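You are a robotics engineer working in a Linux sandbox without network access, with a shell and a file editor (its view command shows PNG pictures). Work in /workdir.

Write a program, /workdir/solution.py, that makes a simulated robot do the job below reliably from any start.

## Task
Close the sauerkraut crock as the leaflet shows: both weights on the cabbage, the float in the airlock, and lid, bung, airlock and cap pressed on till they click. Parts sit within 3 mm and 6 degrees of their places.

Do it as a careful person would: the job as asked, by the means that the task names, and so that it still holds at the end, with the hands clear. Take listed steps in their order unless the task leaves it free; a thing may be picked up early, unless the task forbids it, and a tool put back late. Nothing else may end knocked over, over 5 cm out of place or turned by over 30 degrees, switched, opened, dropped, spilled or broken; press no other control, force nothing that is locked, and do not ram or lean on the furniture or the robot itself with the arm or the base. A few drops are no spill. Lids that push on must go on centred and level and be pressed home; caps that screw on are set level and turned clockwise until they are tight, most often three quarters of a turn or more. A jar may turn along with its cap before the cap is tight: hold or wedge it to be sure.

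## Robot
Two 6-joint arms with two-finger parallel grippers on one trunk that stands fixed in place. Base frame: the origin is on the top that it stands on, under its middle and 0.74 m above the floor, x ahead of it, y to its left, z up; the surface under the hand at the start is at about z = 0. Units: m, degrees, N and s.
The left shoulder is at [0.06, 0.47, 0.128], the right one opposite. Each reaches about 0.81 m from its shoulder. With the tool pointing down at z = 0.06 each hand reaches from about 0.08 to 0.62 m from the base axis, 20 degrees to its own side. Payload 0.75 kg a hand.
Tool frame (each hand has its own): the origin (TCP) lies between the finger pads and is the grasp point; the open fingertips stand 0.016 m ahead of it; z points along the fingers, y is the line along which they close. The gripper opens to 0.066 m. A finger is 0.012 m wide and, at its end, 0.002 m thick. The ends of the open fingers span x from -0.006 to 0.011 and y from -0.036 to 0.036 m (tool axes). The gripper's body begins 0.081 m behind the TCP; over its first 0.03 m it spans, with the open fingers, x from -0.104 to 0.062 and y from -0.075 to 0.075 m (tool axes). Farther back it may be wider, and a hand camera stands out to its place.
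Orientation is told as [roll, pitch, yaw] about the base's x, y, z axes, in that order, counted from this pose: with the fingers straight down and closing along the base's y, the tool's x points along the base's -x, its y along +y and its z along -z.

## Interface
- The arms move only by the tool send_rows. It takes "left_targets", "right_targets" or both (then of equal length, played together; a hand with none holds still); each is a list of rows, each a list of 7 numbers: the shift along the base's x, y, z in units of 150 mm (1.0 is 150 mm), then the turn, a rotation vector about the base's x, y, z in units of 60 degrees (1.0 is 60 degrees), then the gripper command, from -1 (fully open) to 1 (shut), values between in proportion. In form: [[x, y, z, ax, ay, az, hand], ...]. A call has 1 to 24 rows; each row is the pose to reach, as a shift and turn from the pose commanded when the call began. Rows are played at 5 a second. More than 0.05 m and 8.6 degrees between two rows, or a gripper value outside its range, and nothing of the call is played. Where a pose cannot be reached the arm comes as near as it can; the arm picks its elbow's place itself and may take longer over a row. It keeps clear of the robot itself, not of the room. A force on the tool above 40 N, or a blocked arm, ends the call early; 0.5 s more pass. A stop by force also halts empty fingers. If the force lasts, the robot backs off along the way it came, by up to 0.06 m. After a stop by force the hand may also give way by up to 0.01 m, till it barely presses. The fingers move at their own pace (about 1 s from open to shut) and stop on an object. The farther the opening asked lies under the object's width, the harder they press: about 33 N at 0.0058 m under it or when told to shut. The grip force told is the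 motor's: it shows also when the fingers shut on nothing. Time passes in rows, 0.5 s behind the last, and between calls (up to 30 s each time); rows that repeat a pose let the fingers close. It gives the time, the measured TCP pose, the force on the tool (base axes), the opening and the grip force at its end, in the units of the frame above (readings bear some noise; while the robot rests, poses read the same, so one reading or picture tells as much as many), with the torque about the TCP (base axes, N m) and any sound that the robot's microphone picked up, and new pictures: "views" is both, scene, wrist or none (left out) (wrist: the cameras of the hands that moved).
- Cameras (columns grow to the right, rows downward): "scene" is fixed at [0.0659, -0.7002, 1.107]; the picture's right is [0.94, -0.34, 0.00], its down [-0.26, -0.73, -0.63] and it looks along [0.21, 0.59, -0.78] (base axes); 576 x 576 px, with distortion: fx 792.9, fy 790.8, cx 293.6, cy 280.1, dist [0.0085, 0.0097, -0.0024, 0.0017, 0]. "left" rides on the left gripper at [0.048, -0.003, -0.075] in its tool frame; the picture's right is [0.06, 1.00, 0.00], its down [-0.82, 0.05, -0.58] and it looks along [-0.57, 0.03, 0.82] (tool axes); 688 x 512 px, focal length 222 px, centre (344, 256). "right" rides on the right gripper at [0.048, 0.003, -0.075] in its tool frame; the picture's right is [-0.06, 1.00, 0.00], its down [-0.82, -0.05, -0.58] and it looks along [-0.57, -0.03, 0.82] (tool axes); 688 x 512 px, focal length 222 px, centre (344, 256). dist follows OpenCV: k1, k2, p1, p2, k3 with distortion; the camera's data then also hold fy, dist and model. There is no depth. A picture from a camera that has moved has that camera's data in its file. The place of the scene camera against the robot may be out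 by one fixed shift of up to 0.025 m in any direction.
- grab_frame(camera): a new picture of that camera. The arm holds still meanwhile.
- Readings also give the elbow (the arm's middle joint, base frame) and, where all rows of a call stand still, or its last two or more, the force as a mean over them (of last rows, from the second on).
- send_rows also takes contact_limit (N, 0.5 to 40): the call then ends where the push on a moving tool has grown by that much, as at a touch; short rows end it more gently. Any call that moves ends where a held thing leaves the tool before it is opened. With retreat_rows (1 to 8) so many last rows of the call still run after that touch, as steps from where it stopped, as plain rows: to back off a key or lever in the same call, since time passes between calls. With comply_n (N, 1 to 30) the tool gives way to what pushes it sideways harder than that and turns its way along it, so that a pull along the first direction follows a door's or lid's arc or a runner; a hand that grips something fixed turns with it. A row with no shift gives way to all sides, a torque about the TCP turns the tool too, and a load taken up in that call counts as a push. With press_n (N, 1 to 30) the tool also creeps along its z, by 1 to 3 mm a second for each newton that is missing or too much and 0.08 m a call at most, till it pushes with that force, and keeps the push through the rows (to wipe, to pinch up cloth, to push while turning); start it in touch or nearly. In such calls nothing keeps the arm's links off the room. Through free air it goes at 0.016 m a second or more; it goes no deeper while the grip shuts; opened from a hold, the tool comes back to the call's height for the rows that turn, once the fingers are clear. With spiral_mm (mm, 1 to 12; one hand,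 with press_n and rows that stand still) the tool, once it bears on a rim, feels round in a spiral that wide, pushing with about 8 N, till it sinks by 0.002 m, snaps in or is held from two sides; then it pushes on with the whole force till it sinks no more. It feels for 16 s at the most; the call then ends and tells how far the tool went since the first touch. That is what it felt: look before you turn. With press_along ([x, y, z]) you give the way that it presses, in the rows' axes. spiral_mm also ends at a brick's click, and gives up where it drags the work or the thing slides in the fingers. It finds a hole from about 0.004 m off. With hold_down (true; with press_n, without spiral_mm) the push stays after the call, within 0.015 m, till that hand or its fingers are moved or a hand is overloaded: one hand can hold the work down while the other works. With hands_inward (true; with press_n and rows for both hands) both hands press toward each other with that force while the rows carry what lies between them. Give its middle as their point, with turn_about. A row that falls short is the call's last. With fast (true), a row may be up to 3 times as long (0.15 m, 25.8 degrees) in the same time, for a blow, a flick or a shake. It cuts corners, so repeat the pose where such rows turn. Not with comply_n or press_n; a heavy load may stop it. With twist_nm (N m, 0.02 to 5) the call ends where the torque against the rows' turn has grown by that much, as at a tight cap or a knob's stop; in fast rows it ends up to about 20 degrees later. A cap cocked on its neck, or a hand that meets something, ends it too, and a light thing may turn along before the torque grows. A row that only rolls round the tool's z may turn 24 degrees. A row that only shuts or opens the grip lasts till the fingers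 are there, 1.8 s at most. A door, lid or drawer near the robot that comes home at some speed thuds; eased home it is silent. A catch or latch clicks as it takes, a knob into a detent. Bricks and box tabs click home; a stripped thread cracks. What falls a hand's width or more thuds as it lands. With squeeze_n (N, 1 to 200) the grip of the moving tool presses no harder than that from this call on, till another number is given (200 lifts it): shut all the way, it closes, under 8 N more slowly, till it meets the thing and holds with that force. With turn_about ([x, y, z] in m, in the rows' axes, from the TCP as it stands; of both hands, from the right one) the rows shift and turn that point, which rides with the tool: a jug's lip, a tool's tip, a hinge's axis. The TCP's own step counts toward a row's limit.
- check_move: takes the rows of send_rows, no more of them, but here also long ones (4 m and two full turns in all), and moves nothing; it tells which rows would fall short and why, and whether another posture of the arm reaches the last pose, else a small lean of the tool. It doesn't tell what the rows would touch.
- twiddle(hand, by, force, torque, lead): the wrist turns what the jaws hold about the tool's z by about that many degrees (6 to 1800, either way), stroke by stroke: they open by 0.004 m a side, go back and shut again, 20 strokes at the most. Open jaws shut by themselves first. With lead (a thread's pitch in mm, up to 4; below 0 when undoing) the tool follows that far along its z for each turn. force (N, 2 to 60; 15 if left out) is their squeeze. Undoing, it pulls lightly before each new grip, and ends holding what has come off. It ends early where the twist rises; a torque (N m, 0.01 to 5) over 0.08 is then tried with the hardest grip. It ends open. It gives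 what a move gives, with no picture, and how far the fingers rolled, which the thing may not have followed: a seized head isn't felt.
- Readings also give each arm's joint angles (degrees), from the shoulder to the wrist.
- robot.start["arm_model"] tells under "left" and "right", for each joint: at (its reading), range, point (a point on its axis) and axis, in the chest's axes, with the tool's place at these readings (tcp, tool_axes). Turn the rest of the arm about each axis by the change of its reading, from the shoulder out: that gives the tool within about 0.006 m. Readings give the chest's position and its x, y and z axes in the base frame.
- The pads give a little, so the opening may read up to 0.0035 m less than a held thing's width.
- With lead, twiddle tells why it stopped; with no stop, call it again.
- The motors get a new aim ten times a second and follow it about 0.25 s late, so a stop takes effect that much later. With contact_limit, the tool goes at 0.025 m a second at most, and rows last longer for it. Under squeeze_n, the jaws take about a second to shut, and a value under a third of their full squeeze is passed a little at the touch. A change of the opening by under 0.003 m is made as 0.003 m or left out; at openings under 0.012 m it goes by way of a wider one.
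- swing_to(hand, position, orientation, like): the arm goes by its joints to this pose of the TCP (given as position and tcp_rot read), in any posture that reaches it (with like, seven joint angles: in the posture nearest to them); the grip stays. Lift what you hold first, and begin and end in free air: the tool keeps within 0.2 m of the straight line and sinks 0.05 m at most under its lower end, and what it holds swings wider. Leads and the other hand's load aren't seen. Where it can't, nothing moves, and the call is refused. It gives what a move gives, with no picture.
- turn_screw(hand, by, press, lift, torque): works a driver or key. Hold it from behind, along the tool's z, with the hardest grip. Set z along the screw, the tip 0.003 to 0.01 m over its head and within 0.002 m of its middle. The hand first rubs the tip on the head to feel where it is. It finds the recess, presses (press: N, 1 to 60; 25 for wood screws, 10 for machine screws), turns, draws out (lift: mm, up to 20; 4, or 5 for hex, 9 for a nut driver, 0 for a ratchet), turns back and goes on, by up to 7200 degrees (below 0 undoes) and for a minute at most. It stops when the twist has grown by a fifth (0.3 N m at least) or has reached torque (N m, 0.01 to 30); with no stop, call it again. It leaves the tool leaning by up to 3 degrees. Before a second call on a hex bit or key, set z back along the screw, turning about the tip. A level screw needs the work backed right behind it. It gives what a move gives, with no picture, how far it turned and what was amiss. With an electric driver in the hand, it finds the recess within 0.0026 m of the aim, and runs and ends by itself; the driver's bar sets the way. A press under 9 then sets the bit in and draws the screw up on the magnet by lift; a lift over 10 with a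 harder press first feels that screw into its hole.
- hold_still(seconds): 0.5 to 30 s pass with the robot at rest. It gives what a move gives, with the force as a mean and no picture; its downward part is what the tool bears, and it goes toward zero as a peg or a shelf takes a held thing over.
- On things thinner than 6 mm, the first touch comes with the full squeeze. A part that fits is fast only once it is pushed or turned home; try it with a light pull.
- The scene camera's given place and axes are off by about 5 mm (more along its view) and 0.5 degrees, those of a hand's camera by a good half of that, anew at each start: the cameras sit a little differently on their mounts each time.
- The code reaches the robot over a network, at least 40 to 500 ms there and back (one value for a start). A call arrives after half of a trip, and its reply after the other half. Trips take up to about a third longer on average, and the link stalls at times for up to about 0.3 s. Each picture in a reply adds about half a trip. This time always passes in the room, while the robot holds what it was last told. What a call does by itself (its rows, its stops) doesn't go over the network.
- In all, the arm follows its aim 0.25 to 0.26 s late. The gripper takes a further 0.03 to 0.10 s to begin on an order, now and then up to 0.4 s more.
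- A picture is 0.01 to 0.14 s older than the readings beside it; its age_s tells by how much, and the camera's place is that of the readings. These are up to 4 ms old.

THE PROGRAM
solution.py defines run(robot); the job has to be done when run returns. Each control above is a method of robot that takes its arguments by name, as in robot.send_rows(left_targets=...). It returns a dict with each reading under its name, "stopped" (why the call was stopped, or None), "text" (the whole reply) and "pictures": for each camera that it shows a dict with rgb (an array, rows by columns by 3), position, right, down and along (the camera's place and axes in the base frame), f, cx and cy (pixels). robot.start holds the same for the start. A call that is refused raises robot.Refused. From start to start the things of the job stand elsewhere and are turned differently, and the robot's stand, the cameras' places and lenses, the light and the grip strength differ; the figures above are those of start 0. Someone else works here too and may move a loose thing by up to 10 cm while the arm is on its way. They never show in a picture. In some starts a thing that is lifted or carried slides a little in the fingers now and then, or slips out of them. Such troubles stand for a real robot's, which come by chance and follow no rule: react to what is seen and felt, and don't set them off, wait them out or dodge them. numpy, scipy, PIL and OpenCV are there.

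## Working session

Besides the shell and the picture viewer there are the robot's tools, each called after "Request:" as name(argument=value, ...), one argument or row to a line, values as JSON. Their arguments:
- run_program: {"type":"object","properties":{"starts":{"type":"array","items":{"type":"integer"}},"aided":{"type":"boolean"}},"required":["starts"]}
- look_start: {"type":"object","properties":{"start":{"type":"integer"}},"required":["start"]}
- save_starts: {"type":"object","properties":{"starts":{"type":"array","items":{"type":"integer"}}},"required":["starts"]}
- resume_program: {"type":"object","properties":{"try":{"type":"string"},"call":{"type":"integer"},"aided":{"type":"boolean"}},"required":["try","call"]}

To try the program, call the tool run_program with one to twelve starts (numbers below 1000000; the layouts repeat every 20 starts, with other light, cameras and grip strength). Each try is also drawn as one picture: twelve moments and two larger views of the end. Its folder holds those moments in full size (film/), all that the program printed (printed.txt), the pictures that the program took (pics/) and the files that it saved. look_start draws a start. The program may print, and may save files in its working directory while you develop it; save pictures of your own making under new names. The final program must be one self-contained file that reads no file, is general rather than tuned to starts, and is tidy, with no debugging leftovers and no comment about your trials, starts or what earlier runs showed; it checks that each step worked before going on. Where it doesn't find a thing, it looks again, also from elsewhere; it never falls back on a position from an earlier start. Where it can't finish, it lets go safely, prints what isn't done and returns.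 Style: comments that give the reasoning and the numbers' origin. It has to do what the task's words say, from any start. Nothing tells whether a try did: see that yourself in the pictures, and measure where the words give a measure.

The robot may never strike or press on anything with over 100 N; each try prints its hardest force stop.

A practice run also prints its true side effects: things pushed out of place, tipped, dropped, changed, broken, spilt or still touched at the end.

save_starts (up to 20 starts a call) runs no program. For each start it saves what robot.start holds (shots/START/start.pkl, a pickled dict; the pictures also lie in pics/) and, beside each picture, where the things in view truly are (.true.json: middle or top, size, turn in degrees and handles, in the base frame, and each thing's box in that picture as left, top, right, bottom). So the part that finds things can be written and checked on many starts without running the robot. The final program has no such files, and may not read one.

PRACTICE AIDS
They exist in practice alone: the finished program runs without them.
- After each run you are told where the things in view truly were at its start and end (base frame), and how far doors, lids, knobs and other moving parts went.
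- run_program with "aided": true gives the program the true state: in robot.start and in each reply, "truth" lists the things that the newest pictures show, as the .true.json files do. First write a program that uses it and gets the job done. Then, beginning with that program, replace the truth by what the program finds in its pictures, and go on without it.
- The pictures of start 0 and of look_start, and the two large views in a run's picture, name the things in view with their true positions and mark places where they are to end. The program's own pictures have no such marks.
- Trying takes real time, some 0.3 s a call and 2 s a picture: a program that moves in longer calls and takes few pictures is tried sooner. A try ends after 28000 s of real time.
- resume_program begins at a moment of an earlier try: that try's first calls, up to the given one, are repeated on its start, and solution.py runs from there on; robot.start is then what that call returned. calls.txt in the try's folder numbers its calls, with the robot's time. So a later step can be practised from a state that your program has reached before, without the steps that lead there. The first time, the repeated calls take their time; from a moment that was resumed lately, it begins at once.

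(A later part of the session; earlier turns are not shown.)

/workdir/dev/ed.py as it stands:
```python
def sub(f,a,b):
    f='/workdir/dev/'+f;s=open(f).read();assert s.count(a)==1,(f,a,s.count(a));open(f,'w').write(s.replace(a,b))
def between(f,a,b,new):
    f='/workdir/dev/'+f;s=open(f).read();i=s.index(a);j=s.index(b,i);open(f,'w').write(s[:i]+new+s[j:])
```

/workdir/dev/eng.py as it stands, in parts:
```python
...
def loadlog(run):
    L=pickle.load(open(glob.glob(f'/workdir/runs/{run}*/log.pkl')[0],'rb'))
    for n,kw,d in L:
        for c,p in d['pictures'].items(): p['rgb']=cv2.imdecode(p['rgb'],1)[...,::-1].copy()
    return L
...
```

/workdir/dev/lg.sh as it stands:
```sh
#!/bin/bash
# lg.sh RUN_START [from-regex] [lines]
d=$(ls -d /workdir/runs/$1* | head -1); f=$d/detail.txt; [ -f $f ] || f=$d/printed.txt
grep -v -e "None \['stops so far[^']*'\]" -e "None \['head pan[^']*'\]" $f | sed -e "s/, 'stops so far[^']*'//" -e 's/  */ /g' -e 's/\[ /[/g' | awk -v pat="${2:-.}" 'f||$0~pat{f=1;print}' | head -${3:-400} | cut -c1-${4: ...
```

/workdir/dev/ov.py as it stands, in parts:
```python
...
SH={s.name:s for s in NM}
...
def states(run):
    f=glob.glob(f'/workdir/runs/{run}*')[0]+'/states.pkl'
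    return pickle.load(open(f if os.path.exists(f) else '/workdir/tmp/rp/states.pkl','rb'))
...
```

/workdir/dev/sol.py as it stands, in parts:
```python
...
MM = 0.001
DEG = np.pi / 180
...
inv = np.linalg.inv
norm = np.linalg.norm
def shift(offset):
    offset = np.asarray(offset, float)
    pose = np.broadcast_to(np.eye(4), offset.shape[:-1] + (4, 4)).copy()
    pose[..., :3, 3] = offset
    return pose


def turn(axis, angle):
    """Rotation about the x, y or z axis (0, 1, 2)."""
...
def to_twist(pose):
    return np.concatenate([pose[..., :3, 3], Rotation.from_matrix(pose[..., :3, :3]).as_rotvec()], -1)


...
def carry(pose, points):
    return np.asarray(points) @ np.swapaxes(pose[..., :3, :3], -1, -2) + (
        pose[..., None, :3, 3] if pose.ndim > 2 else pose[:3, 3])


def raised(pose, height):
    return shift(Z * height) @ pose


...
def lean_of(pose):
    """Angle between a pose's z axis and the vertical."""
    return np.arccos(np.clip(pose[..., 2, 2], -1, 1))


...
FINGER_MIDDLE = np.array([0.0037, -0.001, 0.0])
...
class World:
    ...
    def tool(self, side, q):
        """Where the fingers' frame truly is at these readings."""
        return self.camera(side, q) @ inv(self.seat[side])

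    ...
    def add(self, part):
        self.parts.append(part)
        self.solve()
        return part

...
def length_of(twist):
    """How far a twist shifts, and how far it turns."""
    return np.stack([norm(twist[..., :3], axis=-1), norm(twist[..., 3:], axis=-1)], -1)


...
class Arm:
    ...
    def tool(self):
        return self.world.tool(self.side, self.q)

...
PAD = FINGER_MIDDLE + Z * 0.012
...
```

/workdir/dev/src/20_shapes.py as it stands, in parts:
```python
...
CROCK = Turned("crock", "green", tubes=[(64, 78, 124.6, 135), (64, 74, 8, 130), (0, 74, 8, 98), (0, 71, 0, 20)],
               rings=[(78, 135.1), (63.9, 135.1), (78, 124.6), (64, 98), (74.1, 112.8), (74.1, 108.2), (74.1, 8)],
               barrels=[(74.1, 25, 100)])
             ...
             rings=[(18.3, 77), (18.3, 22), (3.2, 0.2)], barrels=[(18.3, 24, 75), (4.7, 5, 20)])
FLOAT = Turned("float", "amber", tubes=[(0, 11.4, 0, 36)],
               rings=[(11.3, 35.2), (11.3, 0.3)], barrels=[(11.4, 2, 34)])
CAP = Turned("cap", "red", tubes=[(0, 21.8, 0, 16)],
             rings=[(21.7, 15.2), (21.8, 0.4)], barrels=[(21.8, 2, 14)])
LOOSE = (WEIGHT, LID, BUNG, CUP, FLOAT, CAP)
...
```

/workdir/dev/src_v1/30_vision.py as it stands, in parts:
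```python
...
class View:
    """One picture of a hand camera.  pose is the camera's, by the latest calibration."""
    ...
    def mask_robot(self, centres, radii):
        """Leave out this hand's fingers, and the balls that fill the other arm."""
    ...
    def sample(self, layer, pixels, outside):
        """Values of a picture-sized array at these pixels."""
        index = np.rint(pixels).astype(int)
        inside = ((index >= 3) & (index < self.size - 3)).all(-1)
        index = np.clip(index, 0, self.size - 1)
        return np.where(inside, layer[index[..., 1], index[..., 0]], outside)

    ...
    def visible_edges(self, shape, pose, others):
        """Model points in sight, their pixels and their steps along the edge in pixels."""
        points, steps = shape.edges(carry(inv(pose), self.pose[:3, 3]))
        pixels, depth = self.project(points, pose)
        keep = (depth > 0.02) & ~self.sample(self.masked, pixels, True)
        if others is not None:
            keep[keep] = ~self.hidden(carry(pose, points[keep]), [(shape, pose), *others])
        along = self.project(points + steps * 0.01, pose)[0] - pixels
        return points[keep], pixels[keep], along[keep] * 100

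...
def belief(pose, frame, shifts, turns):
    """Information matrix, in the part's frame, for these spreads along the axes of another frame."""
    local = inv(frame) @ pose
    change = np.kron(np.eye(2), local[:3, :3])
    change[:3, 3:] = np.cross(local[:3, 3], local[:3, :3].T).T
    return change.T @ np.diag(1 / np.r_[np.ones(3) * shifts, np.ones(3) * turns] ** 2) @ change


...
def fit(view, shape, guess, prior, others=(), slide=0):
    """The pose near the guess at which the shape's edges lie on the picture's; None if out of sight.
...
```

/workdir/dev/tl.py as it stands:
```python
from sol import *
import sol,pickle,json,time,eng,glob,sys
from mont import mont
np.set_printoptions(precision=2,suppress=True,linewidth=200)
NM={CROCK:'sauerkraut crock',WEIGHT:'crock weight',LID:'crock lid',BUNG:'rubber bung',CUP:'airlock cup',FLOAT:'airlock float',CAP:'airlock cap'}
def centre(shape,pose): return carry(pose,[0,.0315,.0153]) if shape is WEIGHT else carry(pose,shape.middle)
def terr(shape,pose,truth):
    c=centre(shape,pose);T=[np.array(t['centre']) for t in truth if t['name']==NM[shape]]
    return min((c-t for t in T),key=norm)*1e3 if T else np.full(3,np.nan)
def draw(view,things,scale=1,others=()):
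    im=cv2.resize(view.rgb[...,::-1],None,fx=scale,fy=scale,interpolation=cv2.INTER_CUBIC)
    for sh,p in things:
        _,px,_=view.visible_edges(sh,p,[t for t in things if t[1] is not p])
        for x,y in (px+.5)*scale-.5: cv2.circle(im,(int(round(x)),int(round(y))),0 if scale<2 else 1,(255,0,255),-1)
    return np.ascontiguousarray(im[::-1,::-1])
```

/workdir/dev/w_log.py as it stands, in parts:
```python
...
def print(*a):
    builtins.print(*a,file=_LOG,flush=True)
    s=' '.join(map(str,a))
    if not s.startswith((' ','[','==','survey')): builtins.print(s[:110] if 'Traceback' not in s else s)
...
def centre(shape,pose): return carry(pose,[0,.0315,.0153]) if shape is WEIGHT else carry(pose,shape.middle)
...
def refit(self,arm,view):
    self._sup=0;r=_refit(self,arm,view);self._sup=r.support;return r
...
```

```bash
cd /workdir/dev; ./lg.sh 016_start2 | grep -e "^==" -e "^the" -e stopped -e found -e sits -e reloc -e heard; echo;  ./lg.sh 016_start2 | grep -B22 -A6 "40 N" | head -60
```

```text
== take weight left 0.8 lean 10 at [431. 145. 7.] to [189. 21. 98.]
 sits weight True [0.7 0.6 -0.1]mm [-0.1 0. 90.6]deg
== take weight right 1.7 lean 10 at [390. -14. 8.] to [189. 21. 99.]
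the fingers met something beside the weight
== take weight right 3.2 lean 0 at [390. -14. 8.] to [188. 21. 99.]
the right arm was stopped: out of reach
 sits weight True [-0.5 -0.9 -0.6]mm [0.1 0.1 -89.6]deg
== take lid right 0.6 lean 10 at [306. -224. 20.] to [188. 21. 127.]
 [148] send_rows: None ['heard: snap']
== take bung left 2.2 lean 15 at [384. 280. 12.] to [188. 21. 149.]
 [188] send_rows: None ['heard: snap']
== take airlock right 10.9 lean 24 at [565. -30. 19.] to [214. -387. 18.]
== take airlock right 2.0 lean 45 at [251. -399. 19.] to [189. 21. 154.]
 [260] send_rows: stopped in row 3 (right hand): the force on the tool passed its limit at 40 N (the readings are from after the stop); the commanded pose is now the measured one ['stops so far: 1, the hardest 
the airlock didn't click
== take airlock left 0.7 lean 15 at [187. 20. 193.] to [188. 21. 153.]
 [302] send_rows: None ['heard: snap']
== take float left 2.3 lean 15 at [311. 348. 17.] to [189. 21. 205.]
 sits float True [0.9 -1.4 0. ]mm [-0.1 -0.1 -50. ]deg
== take cap right 3.7 lean 23 at [523. -308. 9.] to [189. 21. 218.]
the cap caught on an edge
 [390] send_rows: None ['heard: snap']

[208] t379 look r gap 35.4 | held airlock err[-4.5 1.5 2.1] tilt 88.7/89 sup 0.98 slid [-0.2 -0. 0. ]mm [-0. 0.1 -0. ]deg
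[211] t388 look r gap 35.1 | held airlock err[-4.5 0.7 2.6] tilt 91.6/92 sup 0.94 slid [1.2 -0. -0.2]mm [0. -1.5 0.1]deg
 lower 0.6 from [-0.5 1.7 54.2] via [-0.5 0.8 45.7] [-0.2 0.2 37.3] [-0.2 0.1 29.8] [-0.8 -0.1 20.8] [-0.8 -0.5 12.4] [0.2 -0.1 5.1] [0. 0.1 2.3] [0.3 0.8 1. ] [0.4 0.8 0.6] ang [1.5 0.4 -0. ] F[-0.8 -0.8 16. ]
[224] t405 look r gap 65.9 | airlock err[-4.3 1.1 1.1] tilt 90.0/91 sup 0.87
== take airlock right 2.0 lean 45 at [251. -399. 19.] to [189. 21. 154.]
[228] t418 look r gap 59.9 | airlock err[-4.1 1.3 1.5] tilt 90.1/91 sup 0.8
[230] t420 look r gap 59.9 | airlock err[-4.1 1.3 1.6] tilt 90.3/91 sup 0.8
 lower -1.6 from [-1. -1. 22.1] via [-0.6 -0.4 12.2] [-0.5 -0. 3.4] [-1.4 0.1 -1. ] [-0.5 0.2 -1.6] ang [0.1 0.2 0. ] F[0.7 0.1 0.9]
[238] t430 look r gap 35.1 | held airlock err[-4. 1.7 -7.4] tilt 91.0/91 sup 0.81 slid [8.9 0.5 -0.6]mm [-0.1 -0.2 0.1]deg
[241] t441 look r gap 35.1 | crock err[-4.6 1.2 -0.3] tilt 0.4/0 sup 0.93 | held airlock err[-5.2 4.5 -3.4] tilt 5.8/3 sup 0.89 slid [-7.9 -0.5 -2.5]mm [0. 5.1 -0.1]deg
 glide miss [-0.3 0.2 -11.2]mm [-1.6 0.5 0.2]deg F[2.6 8.4 1.1]
 lower -1.5 from [0.8 -7.2 12.1] via [-0.9 -1.6 0.6] [-1. -0.4 0.7] [-1.9 0.3 1. ] [-0.1 0.5 1.7] [0.2 -0.6 -1.5] ang [-1. 0.3 -0.4] F[2.2 6.2 1.9]
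[247] t449 look r gap 35.1 | crock err[-4.7 1.1 -0.6] tilt 0.5/0 sup 0.86 | held airlock err[-5.4 5. -2.7] tilt 1.1/8 sup 0.82 slid [0. -0.2 -0.1]mm [-0. 0. -0.]deg
 lower 17.8 from [0.5 -0.4 26.9] via [-0.5 -0. 23.5] [0.4 -1.4 18.5] [0.6 0.4 17.8] ang [-0.1 -0.3 0.3] F[1.1 2.4 5.4]
 press [-0.3 -0.3 -0.5]mm [0.1 -0.1 0. ]deg F[1.4 2.2 9.5] gap 34.8
 press [-1.3 -1.3 -7.8]mm [-0.8 -0.1 0.3]deg F[2.3 4.4 6.7] gap 34.8
 press [-1. -1. -11.1]mm [-0.9 0.1 0.1]deg F[3.3 7.1 11.5] gap 34.8
 press [-1.3 -1.1 -11.7]mm [-0.3 -0.1 0.3]deg F[3. 7.3 17.8] gap 34.8
 press [-1.4 -1. -12. ]mm [-0.3 -0.2 0.3]deg F[2.8 10.8 21.6] gap 34.8
 press [-1.5 -0.8 -12.3]mm [-0.3 -0.4 0.4]deg F[3.9 10.6 24. ] gap 34.8
 press [-1.5 -0.8 -12.7]mm [-0.3 -0.4 0.3]deg F[4.4 13.9 29.7] gap 34.8
 press [-1.9 -0.9 -13.2]mm [-0.3 -0.4 0.2]deg F[4.9 12.8 31.3] gap 34.8
 [260] send_rows: stopped in row 3 (right hand): the force on the tool passed its limit at 40 N (the readings are from after the stop); the commanded pose is now the measured one ['stops so far: 1, the hardest 
 press [-1.5 -0.6 -13.6]mm [-0.2 -0.5 0.3]deg F[0.1 5.2 -0.7] gap 34.8
[264] t472 look r gap 65.9 | airlock err[-5.7 1.1 -0.1] tilt 0.5/0 sup 0.87
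the airlock didn't click
== take airlock left 0.7 lean 15 at [187. 20. 193.] to [188. 21. 153.]
[271] t489 look l gap 59.9 | airlock err[-4.9 2. 0.8] tilt 0.3/0 sup 0.98
[273] t491 look l gap 59.9 | airlock err[-4.5 2.6 1.4] tilt 0.4/0 sup 0.99
```

```bash
cd /workdir/dev; ./lg.sh 016_start4 "^.164" 22; echo; ./lg.sh 016_start4 "^.209" 12;  echo; ./lg.sh 016_start2 "take weight right" 22; echo;  ./lg.sh 016_start2 "take airlock right 10" 8; echo; ./lg.sh 016_start2 "take cap" 16; python3 ov.py 016_start2 238,241,247,247r 2 2 190 130 500 380
```

```text
[164] t304 look r gap 35.0 | crock err[-0.4 -2. -0.2] tilt 0.0/0 sup 0.86 | held bung err[-0.2 -2. 0.5] tilt 2.0/2 sup 0.75 slid [-0.3 -0.8 0.5]mm [-0.1 0.1 -0. ]deg
 lower 0.8 from [-0.1 -1.3 15.2] via [0.1 -0.2 8.8] [-0.2 -0. 1.1] [-0. 0.2 1. ] [0.1 0.4 0.8] ang [-1. 1.2 -0.3] F[5. 10.1 3.6]
 press [-0.3 -0.6 -0.1]mm [-0.2 0. -0. ]deg F[4.4 7.7 5.4] gap 34.5
 press [-0.5 -0.6 -0.2]mm [-0.1 0. -0. ]deg F[4.7 9. 9.1] gap 34.5
 press [-0.5 -0.9 -0.1]mm [-0.1 0. -0. ]deg F[-0.8 0.8 7. ] gap 34.5
 press [-0.6 -0.9 -0.2]mm [-0. 0.1 0. ]deg F[0.3 2.8 11.2] gap 34.3
 press [-0.6 -0.9 -0.3]mm [0. 0.1 0. ]deg F[3.6 5.7 17.2] gap 34.3
 press [-0.7 -0.9 -0.4]mm [-0.1 0. 0. ]deg F[3.3 6. 20.7] gap 34.3
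 press [-0.7 -0.9 -0.5]mm [-0. 0.1 0.1]deg F[5.4 10.4 27.5] gap 34.3
 press [-0.7 -0.9 -0.6]mm [-0. 0.1 0.1]deg F[3.6 9.2 31.8] gap 34.3
 press [-0.7 -0.9 -0.6]mm [-0. 0.1 0.1]deg F[4.7 9.3 35.8] gap 34.3
 [179] send_rows: stopped in row 3 (right hand): the force on the tool passed its limit at 40 N (the readings are from after the stop); the commanded pose is now the measured one ['stops so far: 1, the hardest 
 press [-0.7 -1. -0.1]mm [0. 0. 0.2]deg F[-0.8 0.5 1.4] gap 34.3
[183] t330 look r gap 66.0 | bung err[-0.5 -2.5 0.6] tilt 0.8/0 sup 0.79
the bung didn't click
== take bung left 3.4 lean 23 at [329. 25. 164.] to [330. 25. 149.]
[190] t347 look l gap 59.8 | bung err[-0.4 -2.2 0.8] tilt 0.1/0 sup 0.99
[192] t349 look l gap 59.8 | bung err[-0.3 -2.1 1. ] tilt 0.3/0 sup 0.98
 lower -0.9 from [0.1 0.4 22.7] via [-0.7 0.3 13.3] [-0.8 0.3 3.8] [-0.1 -0.6 1.5] [0.5 0.9 -0.5] [-0.2 0.1 -0.9] ang [-0.4 -0.1 -0. ] F[1.4 -1.4 3. ]
[201] t362 look l gap 35.2 | held bung err[-0.3 -2.5 1. ] tilt 5.0/5 sup 0.84 slid [1.1 -2.2 -0.3]mm [-4.7 -2.5 0.2]deg
[203] t364 look l gap 35.2 | crock err[-0.2 -2.1 -0.2] tilt 0.0/0 sup 0.96 | held bung err[0.3 -2. 0.8] tilt 0.0/0 sup 0.79 slid [-0. 0.1 0. ]mm [-0. 0.1 0. ]deg
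 lower -1.1 from [-1.5 0.1 23.4] via [0.4 -3. 19.1] [0.6 -0.8 17.5] [-0.4 0. 6.3] [-0.6 0.7 -0.6] [0.6 -0.4 -1.1] ang [0.5 -0.3 -0.3] F[3.5 -5.5 2.8]

[209] t371 look l gap 35.0 | crock err[-0.2 -2.1 -0.2] tilt 0.0/0 sup 0.9 | held bung err[0.3 -1.6 1.1] tilt 0.6/1 sup 0.79 slid [-0. 0. 0.]mm [0.1 0.1 -0. ]deg
 lower 1.0 from [0.5 -0.4 18.7] via [-0.8 -0.2 13.7] [0.1 -0.2 7.2] [-0.3 0.1 2.2] [-0. -0. 1.7] [0.5 -0.3 1.3] [0.5 -0.4 1.2] [0.5 -0.6 1. ] ang [-0. -0.4 0.1] F[3.4 -4.3 7.8]
 press [-0.3 0.1 -0.1]mm [-0.1 -0. 0. ]deg F[-0.1 1.4 8.3] gap 34.0
 press [-0.6 0.5 -0.3]mm [-0.1 -0. 0. ]deg F[3.3 -3.3 15.5] gap 34.0
 [220] send_rows: None ['heard: snap']
 press [-0.4 0.4 -1. ]mm [-0. 0.1 0.3]deg F[-0.3 2.8 13.8] gap 34.3
 press [-0.4 0.4 -1.1]mm [-0.1 0.3 0.3]deg F[2.7 -2.8 7.5] gap 34.0
[225] t394 look l gap 66.0 | crock err[-0.2 -2.1 -0.2] tilt 0.1/0 sup 0.98
== take airlock right 3.4 lean 8 at [431. -353. 18.] to [330. 25. 153.]
[230] t410 look r gap 60.0 | airlock err[-2.9 -2.9 -0.5] tilt 90.1/90 sup 0.94
[232] t412 look r gap 60.0 | airlock err[-2.9 -2.9 -0.3] tilt 90.1/90 sup 0.89
 lower -2.4 from [-0.2 -1. 21.5] via [0.2 -0.8 12.1] [0.2 -0.9 3.5] [-1. -1. -1.] [-1.2 -0.4 -2.2] [0.1 -0.2 -2.4] ang [0.1 0.3 -0.6] F[-0.7 0.3 0.3]

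== take weight right 1.7 lean 10 at [390. -14. 8.] to [189. 21. 99.]
[71] t157 look r gap 35.9 | weight err[-4.2 1.8 -0.6] tilt 0.1/0 sup 0.98
[73] t159 look r gap 35.9 | weight err[-4.3 1.7 -0.6] tilt 0.1/0 sup 0.95
 lower 16.5 from [-3.5 0.7 23.3] via [-1.3 -0.5 23.4] [0.8 1.3 21.2] [0.4 0.9 16.5] ang [0.8 -1.1 -0.1] F[3.2 4.8 1.3]
the fingers met something beside the weight
== take weight right 3.2 lean 0 at [390. -14. 8.] to [188. 21. 99.]
[83] t179 look r gap 35.9 | weight err[-4.4 1.6 -0.7] tilt 0.1/0 sup 0.91
 glide miss [-0.8 -1.2 -11.6]mm [-0.7 0.3 0.1]deg F[9.8 13.5 -0.2]
[85] t182 look r gap 35.9 | weight err[-4.5 1.4 -0.7] tilt 0.1/0 sup 0.97
 lower 0.6 from [-0.5 -1.3 13.5] via [-0.1 0.6 8.4] [-0.7 -0.5 0.6] ang [0. -0. -0.2] F[5.2 6.5 -0.2]
[91] t189 look r gap 13.5 | held weight err[-5.7 1.5 -0.9] tilt 1.3/2 sup 0.96 slid [-0.1 -0.1 -0. ]mm [-0. -0. -0.1]deg
 [93] send_rows: None ['right hand out of reach, approached as far as the arm can: row 6 (row 6: the arm is stretched; short by 0.003 m and 3.0 degrees)']
the right arm was stopped: out of reach
[96] t199 look r gap 13.5 | held weight err[-6. 2.5 -1.3] tilt 5.4/5 sup 0.98 slid [-0.1 0. 0. ]mm [0. 0. -0.1]deg
[100] t212 look r gap 13.5 | crock err[-4.9 1.7 -0.1] tilt 0.3/0 sup 0.93 | held weight err[-6. 0.8 -2.6] tilt 5.1/5 sup 0.85 slid [-0. -0.1 -0. ]mm [-0. -0.1 -0.2]deg
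 lower -0.1 from [-5.4 -2.7 26.3] via [-0.9 0.2 25.9] [-0.6 -1.9 18.4] [-0. -0.6 7.7] [0.1 -0.6 -0.1] ang [-0.1 -0.2 -0.3] F[4.3 14.5 0.6]
[105] t218 look r gap 13.5 | crock err[-4.9 1.7 -0.2] tilt 0.3/0 sup 0.98 | held weight err[-5.5 1. -2. ] tilt 0.2/0 sup 0.96 slid [-0.1 -0.1 0.1]mm [-0. -0. -0.2]deg
 lower -0.6 from [-0.1 -0.1 18.3] via [-0.2 -0.4 12.2] [0.4 0.6 7.3] [-0.2 -0.7 1. ] [-0.3 -0.4 -0.6] ang [0.1 -0.1 -0.1] F[4.1 13. 0.1]
 lower 0.0 from [-2.3 -0.3 24.4] via [-1.2 -0. 18.5] [-0.7 -0.6 11.9] [-0.9 -1.1 6.2] [0.1 0.2 1.7] [-0.2 -0.4 0. ] ang [0.7 -0.9 -0.1] F[4. 10.1 -1.7]
[118] t236 look r gap 65.9 | weight err[-4.8 1.2 -1. ] tilt 0.1/0 sup 0.93
 sits weight True [-0.5 -0.9 -0.6]mm [0.1 0.1 -89.6]deg
== take lid right 0.6 lean 10 at [306. -224. 20.] to [188. 21. 127.]

== take airlock right 10.9 lean 24 at [565. -30. 19.] to [214. -387. 18.]
[197] t366 look r gap 59.9 | airlock err[-4.3 0.7 0.2] tilt 89.8/90 sup 0.93
 glide miss [-3.5 -3.1 -8.6]mm [-1.2 1.1 -0.1]deg F[-3.3 -2.4 2.7]
[199] t367 look r gap 59.9 | airlock err[-4.4 0.7 0.4] tilt 89.8/90 sup 0.92
 lower -2.5 from [-3.7 -3.7 16.3] via [-2.1 -1.6 15.2] [0.8 0.7 15.1] [0.7 0.1 10.3] [-0.1 -1. -2.3] [-0.2 -0.6 -2.5] ang [0. 0.1 0.1] F[2.6 1.4 1.2]
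[208] t379 look r gap 35.4 | held airlock err[-4.5 1.5 2.1] tilt 88.7/89 sup 0.98 slid [-0.2 -0. 0. ]mm [-0. 0.1 -0. ]deg
[211] t388 look r gap 35.1 | held airlock err[-4.5 0.7 2.6] tilt 91.6/92 sup 0.94 slid [1.2 -0. -0.2]mm [0. -1.5 0.1]deg
 lower 0.6 from [-0.5 1.7 54.2] via [-0.5 0.8 45.7] [-0.2 0.2 37.3] [-0.2 0.1 29.8] [-0.8 -0.1 20.8] [-0.8 -0.5 12.4] [0.2 -0.1 5.1] [0. 0.1 2.3] [0.3 0.8 1. ] [0.4 0.8 0.6] ang [1.5 0.4 -0. ] F[-0.8 -0.8 16. ]

== take cap right 3.7 lean 23 at [523. -308. 9.] to [189. 21. 218.]
[342] t593 look r gap 65.9 | cap err[-3.5 0.8 0.7] tilt 0.3/0 sup 1.0
[344] t595 look r gap 65.9 | cap err[-3.4 1. 0.8] tilt 0.4/0 sup 0.95
 lower 0.5 from [-4.3 -1.5 21.9] via [-2. -1.3 21.5] [-0.8 -0.7 21.5] [-0.6 0.3 13.1] [-0.1 0.3 4.7] [0.2 -0.2 0.5] ang [0.5 -0.9 -0. ] F[1. 0.8 2.1]
[353] t607 look r gap 42.4 | held cap err[-2.7 1.8 2. ] tilt 0.3/1 sup 0.79 slid [-0.1 -0. 0.1]mm [-0. -0. -0.]deg
[356] t615 look r gap 42.4 | crock err[-3.3 1.4 -0. ] tilt 0.4/0 sup 0.9 | held cap err[-5.9 3.2 -1.3] tilt 2.1/1 sup 0.86 slid [-0.3 -0. 0. ]mm [0.5 1.7 -0.8]deg
 lower 0.8 from [4.1 3.4 27.3] via [1.2 1.4 27.5] [1. 3.1 16.8] [1.7 4.2 10.6] [-0.9 -0.1 10.3] [0.6 0.8 1.1] [0.2 0.5 0.8] ang [-1.1 0.5 0.1] F[2.1 8. 2.8]
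[363] t623 look r gap 42.4 | crock err[-3.4 1.4 -0.1] tilt 0.4/0 sup 0.89 | held cap err[-6.1 3.7 -2.8] tilt 2.5/1 sup 0.90 slid [0.4 0.1 -1.1]mm [-0.8 1.4 0.2]deg
 lower 10.2 from [0.5 0.9 18.8] via [0.2 -0.3 12.2] [-0.1 -0.1 10.1] [-0.5 0.1 10.2] ang [-1.5 -0.3 0.2] F[3. 6.7 6.8]
the cap caught on an edge
[369] t631 look r gap 42.4 | held cap err[-6.4 3.6 -2.1] tilt 1.5/2 sup 0.90 slid [0. 0. 0.]mm [0. -0. 0.]deg
[371] t636 look r gap 42.4 | crock err[-3.6 1.4 -0.3] tilt 0.4/0 sup 0.93 | held cap err[-4.9 3.5 -1.9] tilt 4.3/3 sup 0.90 slid [-0.1 -0.3 0.4]mm [-1.9 -1.5 1.7]deg
 lower 0.3 from [0.6 -0.4 19.9] via [-3.8 0.6 20.3] [-2.2 -0.5 19.7] [0.4 0.6 12.2] [0.7 -0.5 2.4] [0. -0.1 0.3] ang [0.5 -0.9 0.1] F[1.4 10.2 2.4]
[377] t643 look r gap 42.4 | crock err[-3.6 1.4 -0.4] tilt 0.4/0 sup 0.88 | held cap err[-3.5 3.6 -2.3] tilt 1.2/3 sup 0.90 slid [0.3 -0. -0.7]mm [-1.1 0.9 0.6]deg
 lower 0.7 from [0.7 0. 18.6] via [0.9 -0.3 12. ] [0. -0.8 7.9] [0.3 0. 2.1] [0.3 0.5 0.7] ang [-0.3 -0.3 -0.2] F[1.2 10.1 2.7]
 press [0.1 -0.8 -0.3]mm [-0. 0.1 0. ]deg F[1.1 2.4 -0.7] gap 42.1
```

View /workdir/tmp/m.png

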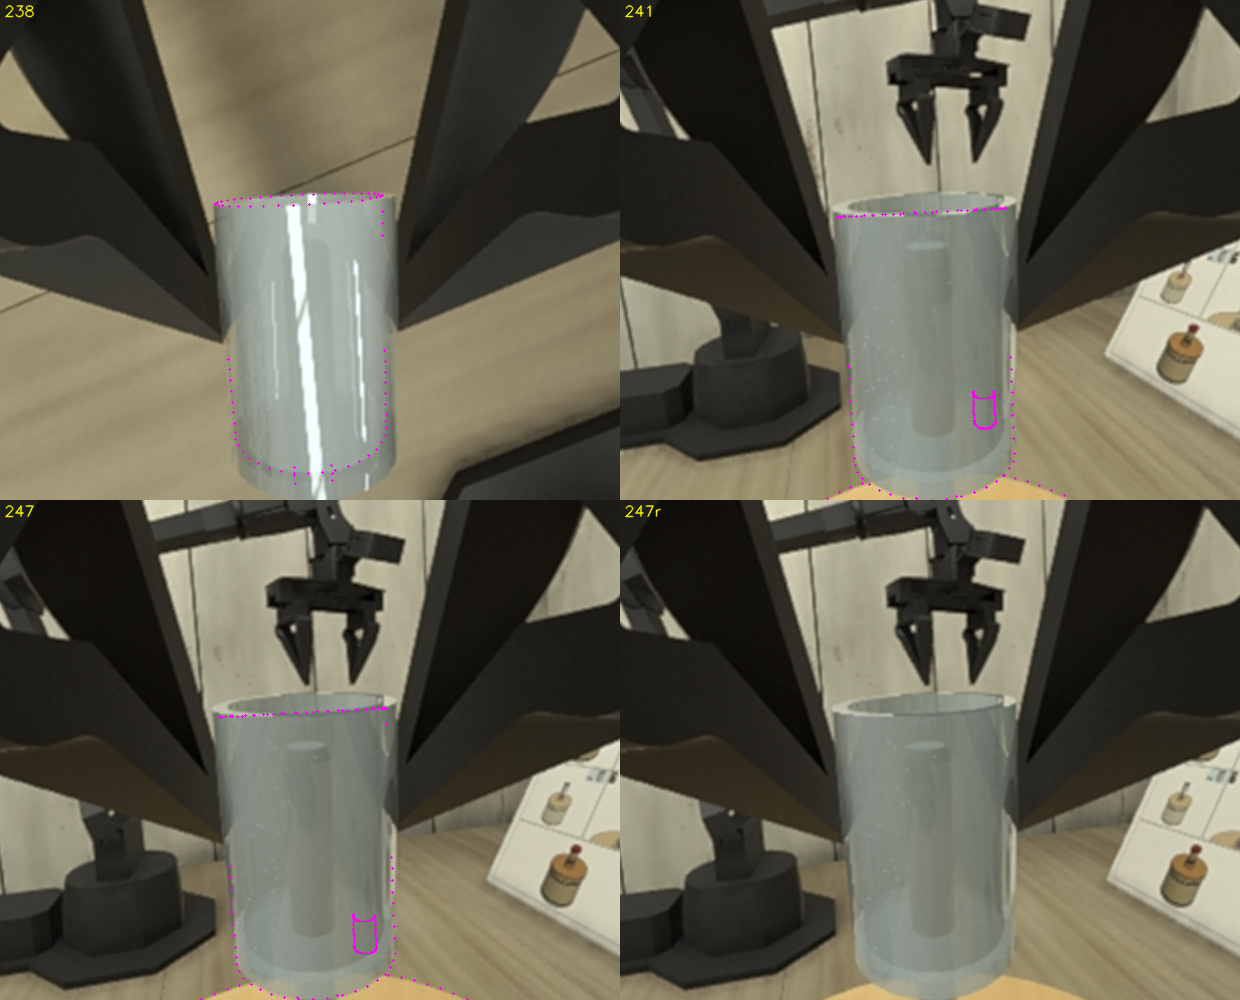

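```bash
cd /workdir/dev; python3 ov.py 016_start2 353,353r,363,363r 2 3 240 190 460 360
```

```text
(no output)
```

View /workdir/tmp/m.png

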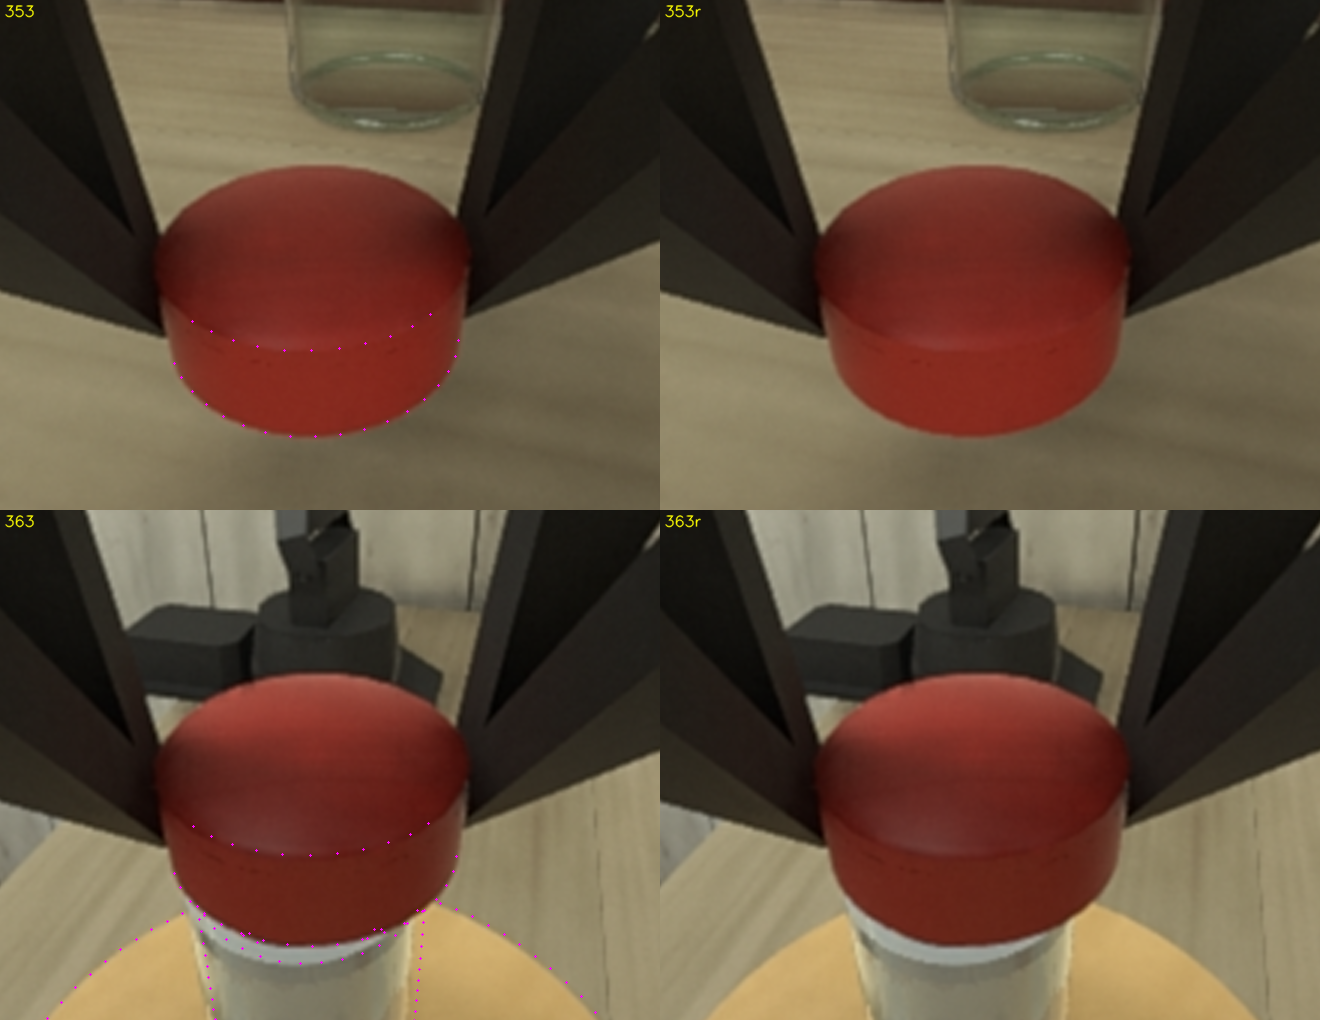

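```bash
cd /workdir/dev; python3 - <<'E'
from ed import *
f='src/30_vision.py'
sub(f,'''        keep = (depth > 0.02) & ~self.sample(self.masked, pixels, True)
''','''        # The camera is between the fingers, so they never hide what is held between them.
        held = (abs(carry(inv(self.tool) @ pose, points)[:, 1] - FINGER_MIDDLE[1]) < self.gap / 2 + 2 * MM) & (depth < 0.14)
        keep = (depth > 0.02) & (held | ~self.sample(self.masked, pixels, True)) & (abs(pixels - self.centre) < self.centre - 3).all(1)
''')
f='src/20_shapes.py'
sub(f,'''tubes=[(0, 11.4, 0, 36)],
               rings=[(11.3, 35.2), (11.3, 0.3)]''','''tubes=[(0, 11.4, 0, 35.8)],
               rings=[(11.3, 35.7), (11.3, 0.3)]''')
sub(f,'''tubes=[(0, 21.8, 0, 16)],
             rings=[(21.7, 15.2), (21.8, 0.4)]''','''tubes=[(0, 21.8, 0, 15.8)],
             rings=[(21.7, 15.7), (21.8, 0.4)]''')
E
./build.sh
cat > hh.py <<'E'
# chains of in-hand pictures from the aided logs
from ov import *
import os
def chains(run):
    cache=f'/workdir/tmp/ch_{run}.pkl'
    if os.path.exists(cache): return pickle.load(open(cache,'rb'))
    L=eng.loadlog(run);S=states(run);out=[];cur=None;grip={'left':-1,'right':-1};gap={};prev=None
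    for i,(n,kw,d) in enumerate(L):
        if n=='send_rows':
            s='left' if 'left_targets' in kw else 'right';grip[s]=kw[s+'_targets'][-1][6];gap[s]=d[s+'_finger_gap']
            if cur and cur['side']==s and (grip[s]<1 or gap[s]<.006): cur=None
        if n!='grab_frame': continue
        s=kw['camera'];st=S.get((i,s));pic=d['pictures'][s];raw=View(s,pic,gap.get(s,.066)).pose
        if grip[s]==1 and gap[s]>.006 and prev:
            pst,praw,pi=prev
            pose=st['pose'] if st else raw@inv(praw)@pst['pose'];tool=pose@inv(pst['pose'])@pst['tool']
            if cur is None:
                nm,p,_=min([t for t in pst['things'] if not t[0].startswith('crock')],key=lambda t:norm(carry(t[1],SH[t[0]].middle)-carry(tool,PAD)))
                cur=dict(run=run,side=s,name=nm,pose=p,looks=[]);out.append(cur)
                cur['before']=dict(i=pi,pic=L[pi][2]['pictures'][s],pose=pst['pose'],tool=pst['tool'],gap=pst['gap'],truth=L[pi][2]['truth'])
            cr=[t for t in (st or pst)['things'] if t[0].startswith('crock')]
            cur['looks'].append(dict(i=i,pic=pic,pose=pose,tool=tool,gap=gap[s],truth=d['truth'],crock=cr[0] if cr else None))
        if st: prev=(st,raw,i)
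    pickle.dump(out,open(cache,'wb'));return out
def mk(c,l):
    v=View(c['side'],l['pic'],l['gap']);v.pose,v.tool=l['pose'],l['tool'];v.mask_robot(np.zeros((0,3)),[]);return v
def ttilt(sh,pose,truth):
    T=[t for t in truth if t['name']==NM[sh]]
    return min(T,key=lambda t:norm(t['centre']-centre(sh,pose)))['tilt'] if T else np.nan
def score(runs,names,refit,first,verbose=True):
    R=[]
    for run in runs:
        for c in chains(run):
            if c['name'] not in names: continue
            sh=SH[c['name']];v=mk(c,c['looks'][0]);ih,sup=first(v,sh,c['pose']);e0=terr(sh,v.tool@ih,c['looks'][0]['truth']);s=f"{run[2:]} {c['name']} g{v.gap*1e3:.1f} s{sup:.2f}"
            for l in c['looks'][1:]:
                v=mk(c,l);new,sup=refit(v,sh,ih);d=length_of(to_twist(inv(ih)@new))/[MM,DEG];ih=new;p=v.tool@ih
                over=l['crock'] and norm((p-l['crock'][1])[:2,3])<.03
                e=terr(sh,p,l['truth'])-(terr(CROCK,l['crock'][1],l['truth']) if over else e0);dt=lean_of(p)/DEG-ttilt(sh,p,l['truth'])
                s+=f" |{l['i']} {sup:.2f}"+(f" d{d[0]:.1f},{d[1]:.0f}" if d[0]>.7 or d[1]>1 else '')+(f" e{norm(e[:2]):.1f},{e[2]:.1f} t{dt:.0f}" if over else '')
                if over and np.isfinite(e).all(): R.append((norm(e[:2]),abs(e[2]),abs(dt),sup))
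            if verbose: print(s)
    R=np.array(R);print(names,len(R),'rms',np.sqrt((R[:,:3]**2).mean(0)),'max',R[:,:3].max(0),'sup',R[:,3].mean(),R[:,3].min())
def first(v,sh,pose):
    r=max([fit(v,sh,pose,belief(pose,shift(carry(pose,sh.middle)),(3*MM,3*MM,.4*MM),(.3*DEG,.3*DEG,5*DEG)),[],s) for s in (3,12)],key=lambda r:r.support)
    return inv(v.tool)@r.pose,r.support
def refit0(v,sh,ih):
    held,pad=v.tool@ih,v.tool@shift(PAD)
    best = fit(v, sh, held, belief(held, pad, 0.3 * MM, 0.15 * DEG), [], 3)
    merit = best.support + 0.05 if best else 0
    for sunk, swung in itertools.product((0, 3, 7, 12), (0, -8, 8)) if merit < 0.95 else []:
        guess = raised(pad @ turn(1, swung * DEG) @ inv(pad) @ held, -sunk * MM)
        prior = belief(guess, pad, np.array([2, 1, 2]) * MM, np.array([1, 3, 2]) * DEG)
        result = fit(v, sh, guess, prior, [], 12)
        if result and result.support - 0.003 * (sunk + abs(swung)) > merit:
            best, merit = result, result.support - 0.003 * (sunk + abs(swung))
    return inv(v.tool)@best.pose,best.support
RUNS=['014','015','016_start4','016_start0','016_start1','016_start2']
if __name__=='__main__':
    for n in sys.argv[1:]: score(RUNS,[n],refit0,first)
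E
python3 hh.py cap float bung airlock
```

```text
6_start4 cap g43.2 s0.97 |373 0.93 |375 0.93 e1.4,-0.6 t-0 |383 0.96 e0.8,-0.9 t1
6_start2 cap g42.4 s0.85 |353 0.84 |356 0.88 e3.1,-1.3 t0 |363 0.88 e2.9,-1.6 t-1 |369 0.89 e3.1,-0.7 t-1 |371 0.87 e2.3,-1.2 t-0 |377 0.87 e1.5,-0.8 t-0
['cap'] 7 rms [2.35 1.08 0.48] max [3.14 1.59 0.8 ] sup 0.8973433583959901 0.8666666666666667
5 float g22.3 s0.82 |252 0.91 d0.7,2 |254 0.92 e0.8,-0.4 t1 |259 0.91 e0.7,0.2 t-1
6_start4 float g22.3 s0.96 |318 0.91 d1.1,3 |320 0.88
6_start4 float g22.3 s0.78 |341 0.92 d0.8,3 |343 0.93 d1.1,0 e1.1,-0.3 t2 |348 0.95 e1.2,-0.7 t3
6_start0 float g22.4 s0.93 |289 0.90 |293 0.94 e0.6,0.1 t0 |299 0.92 e0.3,-0.2 t0
6_start1 float g22.1 s0.85 |267 0.89 |269 0.95 d0.4,3
6_start1 float g22.1 s0.89 |290 0.92 |292 0.87
6_start2 float g22.4 s0.81 |322 0.88 |325 0.81 e0.9,-0.4 t-1 |329 0.81 e0.6,-0.1 t-1
['float'] 8 rms [0.81 0.34 1.46] max [1.16 0.66 2.86] sup 0.8993951653863639 0.8133017246362213
4 bung g29.0 s0.44 |195 0.55 d4.8,2 |197 0.51 e4.0,-2.7 t-0 |202 0.76 d6.2,2 e0.5,0.9 t0
5 bung g33.8 s0.63 |174 0.66 |176 0.67 e0.8,-0.4 t0 |181 0.71 d1.3,0 e0.4,-0.3 t1
6_start4 bung g33.8 s0.66 |155 0.64 |157 0.72 e1.4,-0.8 t0 |164 0.71 d1.4,0 e0.2,0.7 t-0
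6_start4 bung g35.2 s0.79 |201 0.83 d2.3,5 e0.5,1.1 t-0 |203 0.79 e0.5,0.9 t0 |209 0.79 e0.6,1.2 t-0
6_start0 bung g34.2 s0.73 |168 0.71 |171 0.77 e1.0,-0.4 t-0 |176 0.82 d1.2,0 e0.8,0.2 t1
6_start1 bung g33.8 s0.67 |156 0.65 |160 0.77 d1.2,0 e1.3,1.0 t-0 |162 0.73 e0.9,0.6 t-0
6_start2 bung g34.3 s0.65 |167 0.72 |170 0.65 e1.7,0.7 t-0 |175 0.70 d1.2,0 e0.5,0.8 t-0
['bung'] 15 rms [1.36 1.03 0.34] max [3.99 2.74 0.59] sup 0.7290027879157802 0.514223512298346
4 airlock g35.2 s0.95 |237 0.85 |240 0.75 e0.7,0.9 t-1 |245 0.77 d0.8,2 e0.8,1.0 t-3
5 airlock g36.3 s0.89 |213 0.89 |216 0.74 e0.4,0.9 t-0 |221 0.72 e0.7,0.3 t-0
6_start4 airlock g36.3 s0.90 |241 0.84 |244 0.83 e0.9,1.0 t-0 |248 0.89 e1.5,0.9 t0 |255 0.86 e0.8,0.5 t-0 |261 0.80 e0.9,0.9 t0 |270 0.86 e0.8,0.5 t0 |276 0.86 e0.8,0.6 t0 |281 0.88 d1.2,0 e1.3,1.4 t0 |286 0.91 e1.0,0.7 t0
6_start0 airlock g36.2 s0.98 |242 0.97 |247 0.94 e0.6,1.0 t-0 |252 0.89 e0.9,0.6 t0
6_start1 airlock g36.4 s0.92 |196 0.93 |199 0.84
6_start1 airlock g35.6 s0.90 |224 0.89 |227 0.87 e0.5,0.9 t0 |231 0.88 e1.0,0.4 t-0
6_start2 airlock g35.4 s0.94 |208 0.98 |211 0.90
6_start2 airlock g35.1 s0.86 |238 0.75 |241 0.75 d3.0,2 e1.0,-0.3 t-1 |247 0.80 e1.4,0.6 t-2
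6_start2 airlock g35.4 s0.95 |281 0.94 e1.8,1.6 t1 |283 0.94 e1.9,0.9 t-1 |287 0.95 e1.4,1.4 t-0
['airlock'] 21 rms [1.08 0.89 0.91] max [1.91 1.56 2.99] sup 0.8481147936519956 0.7228454527308029
```

```bash
cd /workdir/dev; python3 - <<'E'
import json,glob,collections,pickle
S=collections.defaultdict(set)
for f in glob.glob('/workdir/shots/*/pics/*.true.json'):
    d=json.load(open(f))
    for t in (d if isinstance(d,list) else d.get('things',d)): S[t['name']].add(tuple(t['size']))
for k,v in S.items(): print(k,sorted(v)[:5])
for r in ['015','016_start4','016_start0','016_start1','016_start2']:
    L=pickle.load(open(glob.glob(f'/workdir/runs/{r}*/log.pkl')[0],'rb'));last=None;s=r+': '
    for i,(n,kw,d) in enumerate(L):
        if n!='send_rows': continue
        sd='left' if 'left_targets' in kw else 'right'
        if kw[sd+'_targets'][-1][6]==1:
            cur=(d[sd+'_finger_gap']*1e3,d[sd+'_grasp_force'])
            if last is None: s+=f'\n   {sd[0]}{i} '
            if last is None or abs(cur[0]-last[0])>.35 or abs(cur[1]-last[1])>3: s+=f'({cur[0]:.1f} {cur[1]:.0f}N) ';last=cur
        else: last=None
    print(s)
E
```

```text
sauerkraut crock [(0.156, 0.156, 0.135)]
crock weight [(0.123, 0.06, 0.031)]
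airlock float [(0.023, 0.023, 0.036)]
crock lid [(0.156, 0.156, 0.036)]
rubber bung [(0.036, 0.036, 0.026)]
airlock cup [(0.037, 0.037, 0.077)]
airlock cap [(0.044, 0.044, 0.016)]
mason jar [(0.08, 0.076, 0.125)]
leaflet [(0.42, 0.193, 0.265)]
canning jar [(0.092, 0.09, 0.165)]
015: 
   l42 (13.6 33N) (0.0 26N) 
   l62 (13.6 33N) 
   l93 (13.6 33N) 
   r131 (45.3 33N) 
   r171 (33.8 7N) (35.0 12N) (34.7 31N) 
   r210 (36.3 12N) (35.9 31N) 
   l249 (22.3 10N) 
016_start4: 
   l42 (13.6 33N) 
   l75 (13.6 33N) 
   r110 (45.3 32N) 
   r152 (33.8 6N) (34.7 10N) (34.5 31N) 
   l198 (35.2 7N) (34.7 6N) (34.0 31N) 
   r238 (36.3 12N) (35.9 13N) (35.2 31N) 
   l315 (22.3 9N) 
   l338 (22.3 10N) 
   l370 (43.2 12N) (42.8 32N) 
016_start0: 
   l42 (13.4 32N) 
   l79 (13.4 33N) 
   r118 (45.1 33N) 
   l165 (34.2 6N) (34.9 9N) (34.6 31N) 
   l239 (36.2 12N) (35.8 32N) (34.6 33N) 
   l286 (22.4 10N) 
016_start1: 
   l43 (13.5 33N) 
   l79 (13.5 33N) 
   r112 (44.8 33N) 
   l153 (33.8 7N) (34.9 10N) (35.3 12N) (34.9 32N) 
   r193 (36.4 12N) 
   r221 (35.6 12N) (35.3 31N) 
   l264 (22.1 9N) 
   l287 (22.1 10N) 
016_start2: 
   l40 (13.5 33N) 
   r88 (13.5 32N) 
   r128 (44.8 33N) (44.0 31N) 
   l164 (34.3 7N) (33.2 8N) (34.3 12N) (34.0 32N) 
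   r205 (35.4 12N) 
   r235 (35.1 12N) (34.8 31N) 
   l278 (35.4 12N) (35.1 32N) 
   l319 (22.4 10N) 
   r350 (42.4 13N) (42.1 32N) 
```

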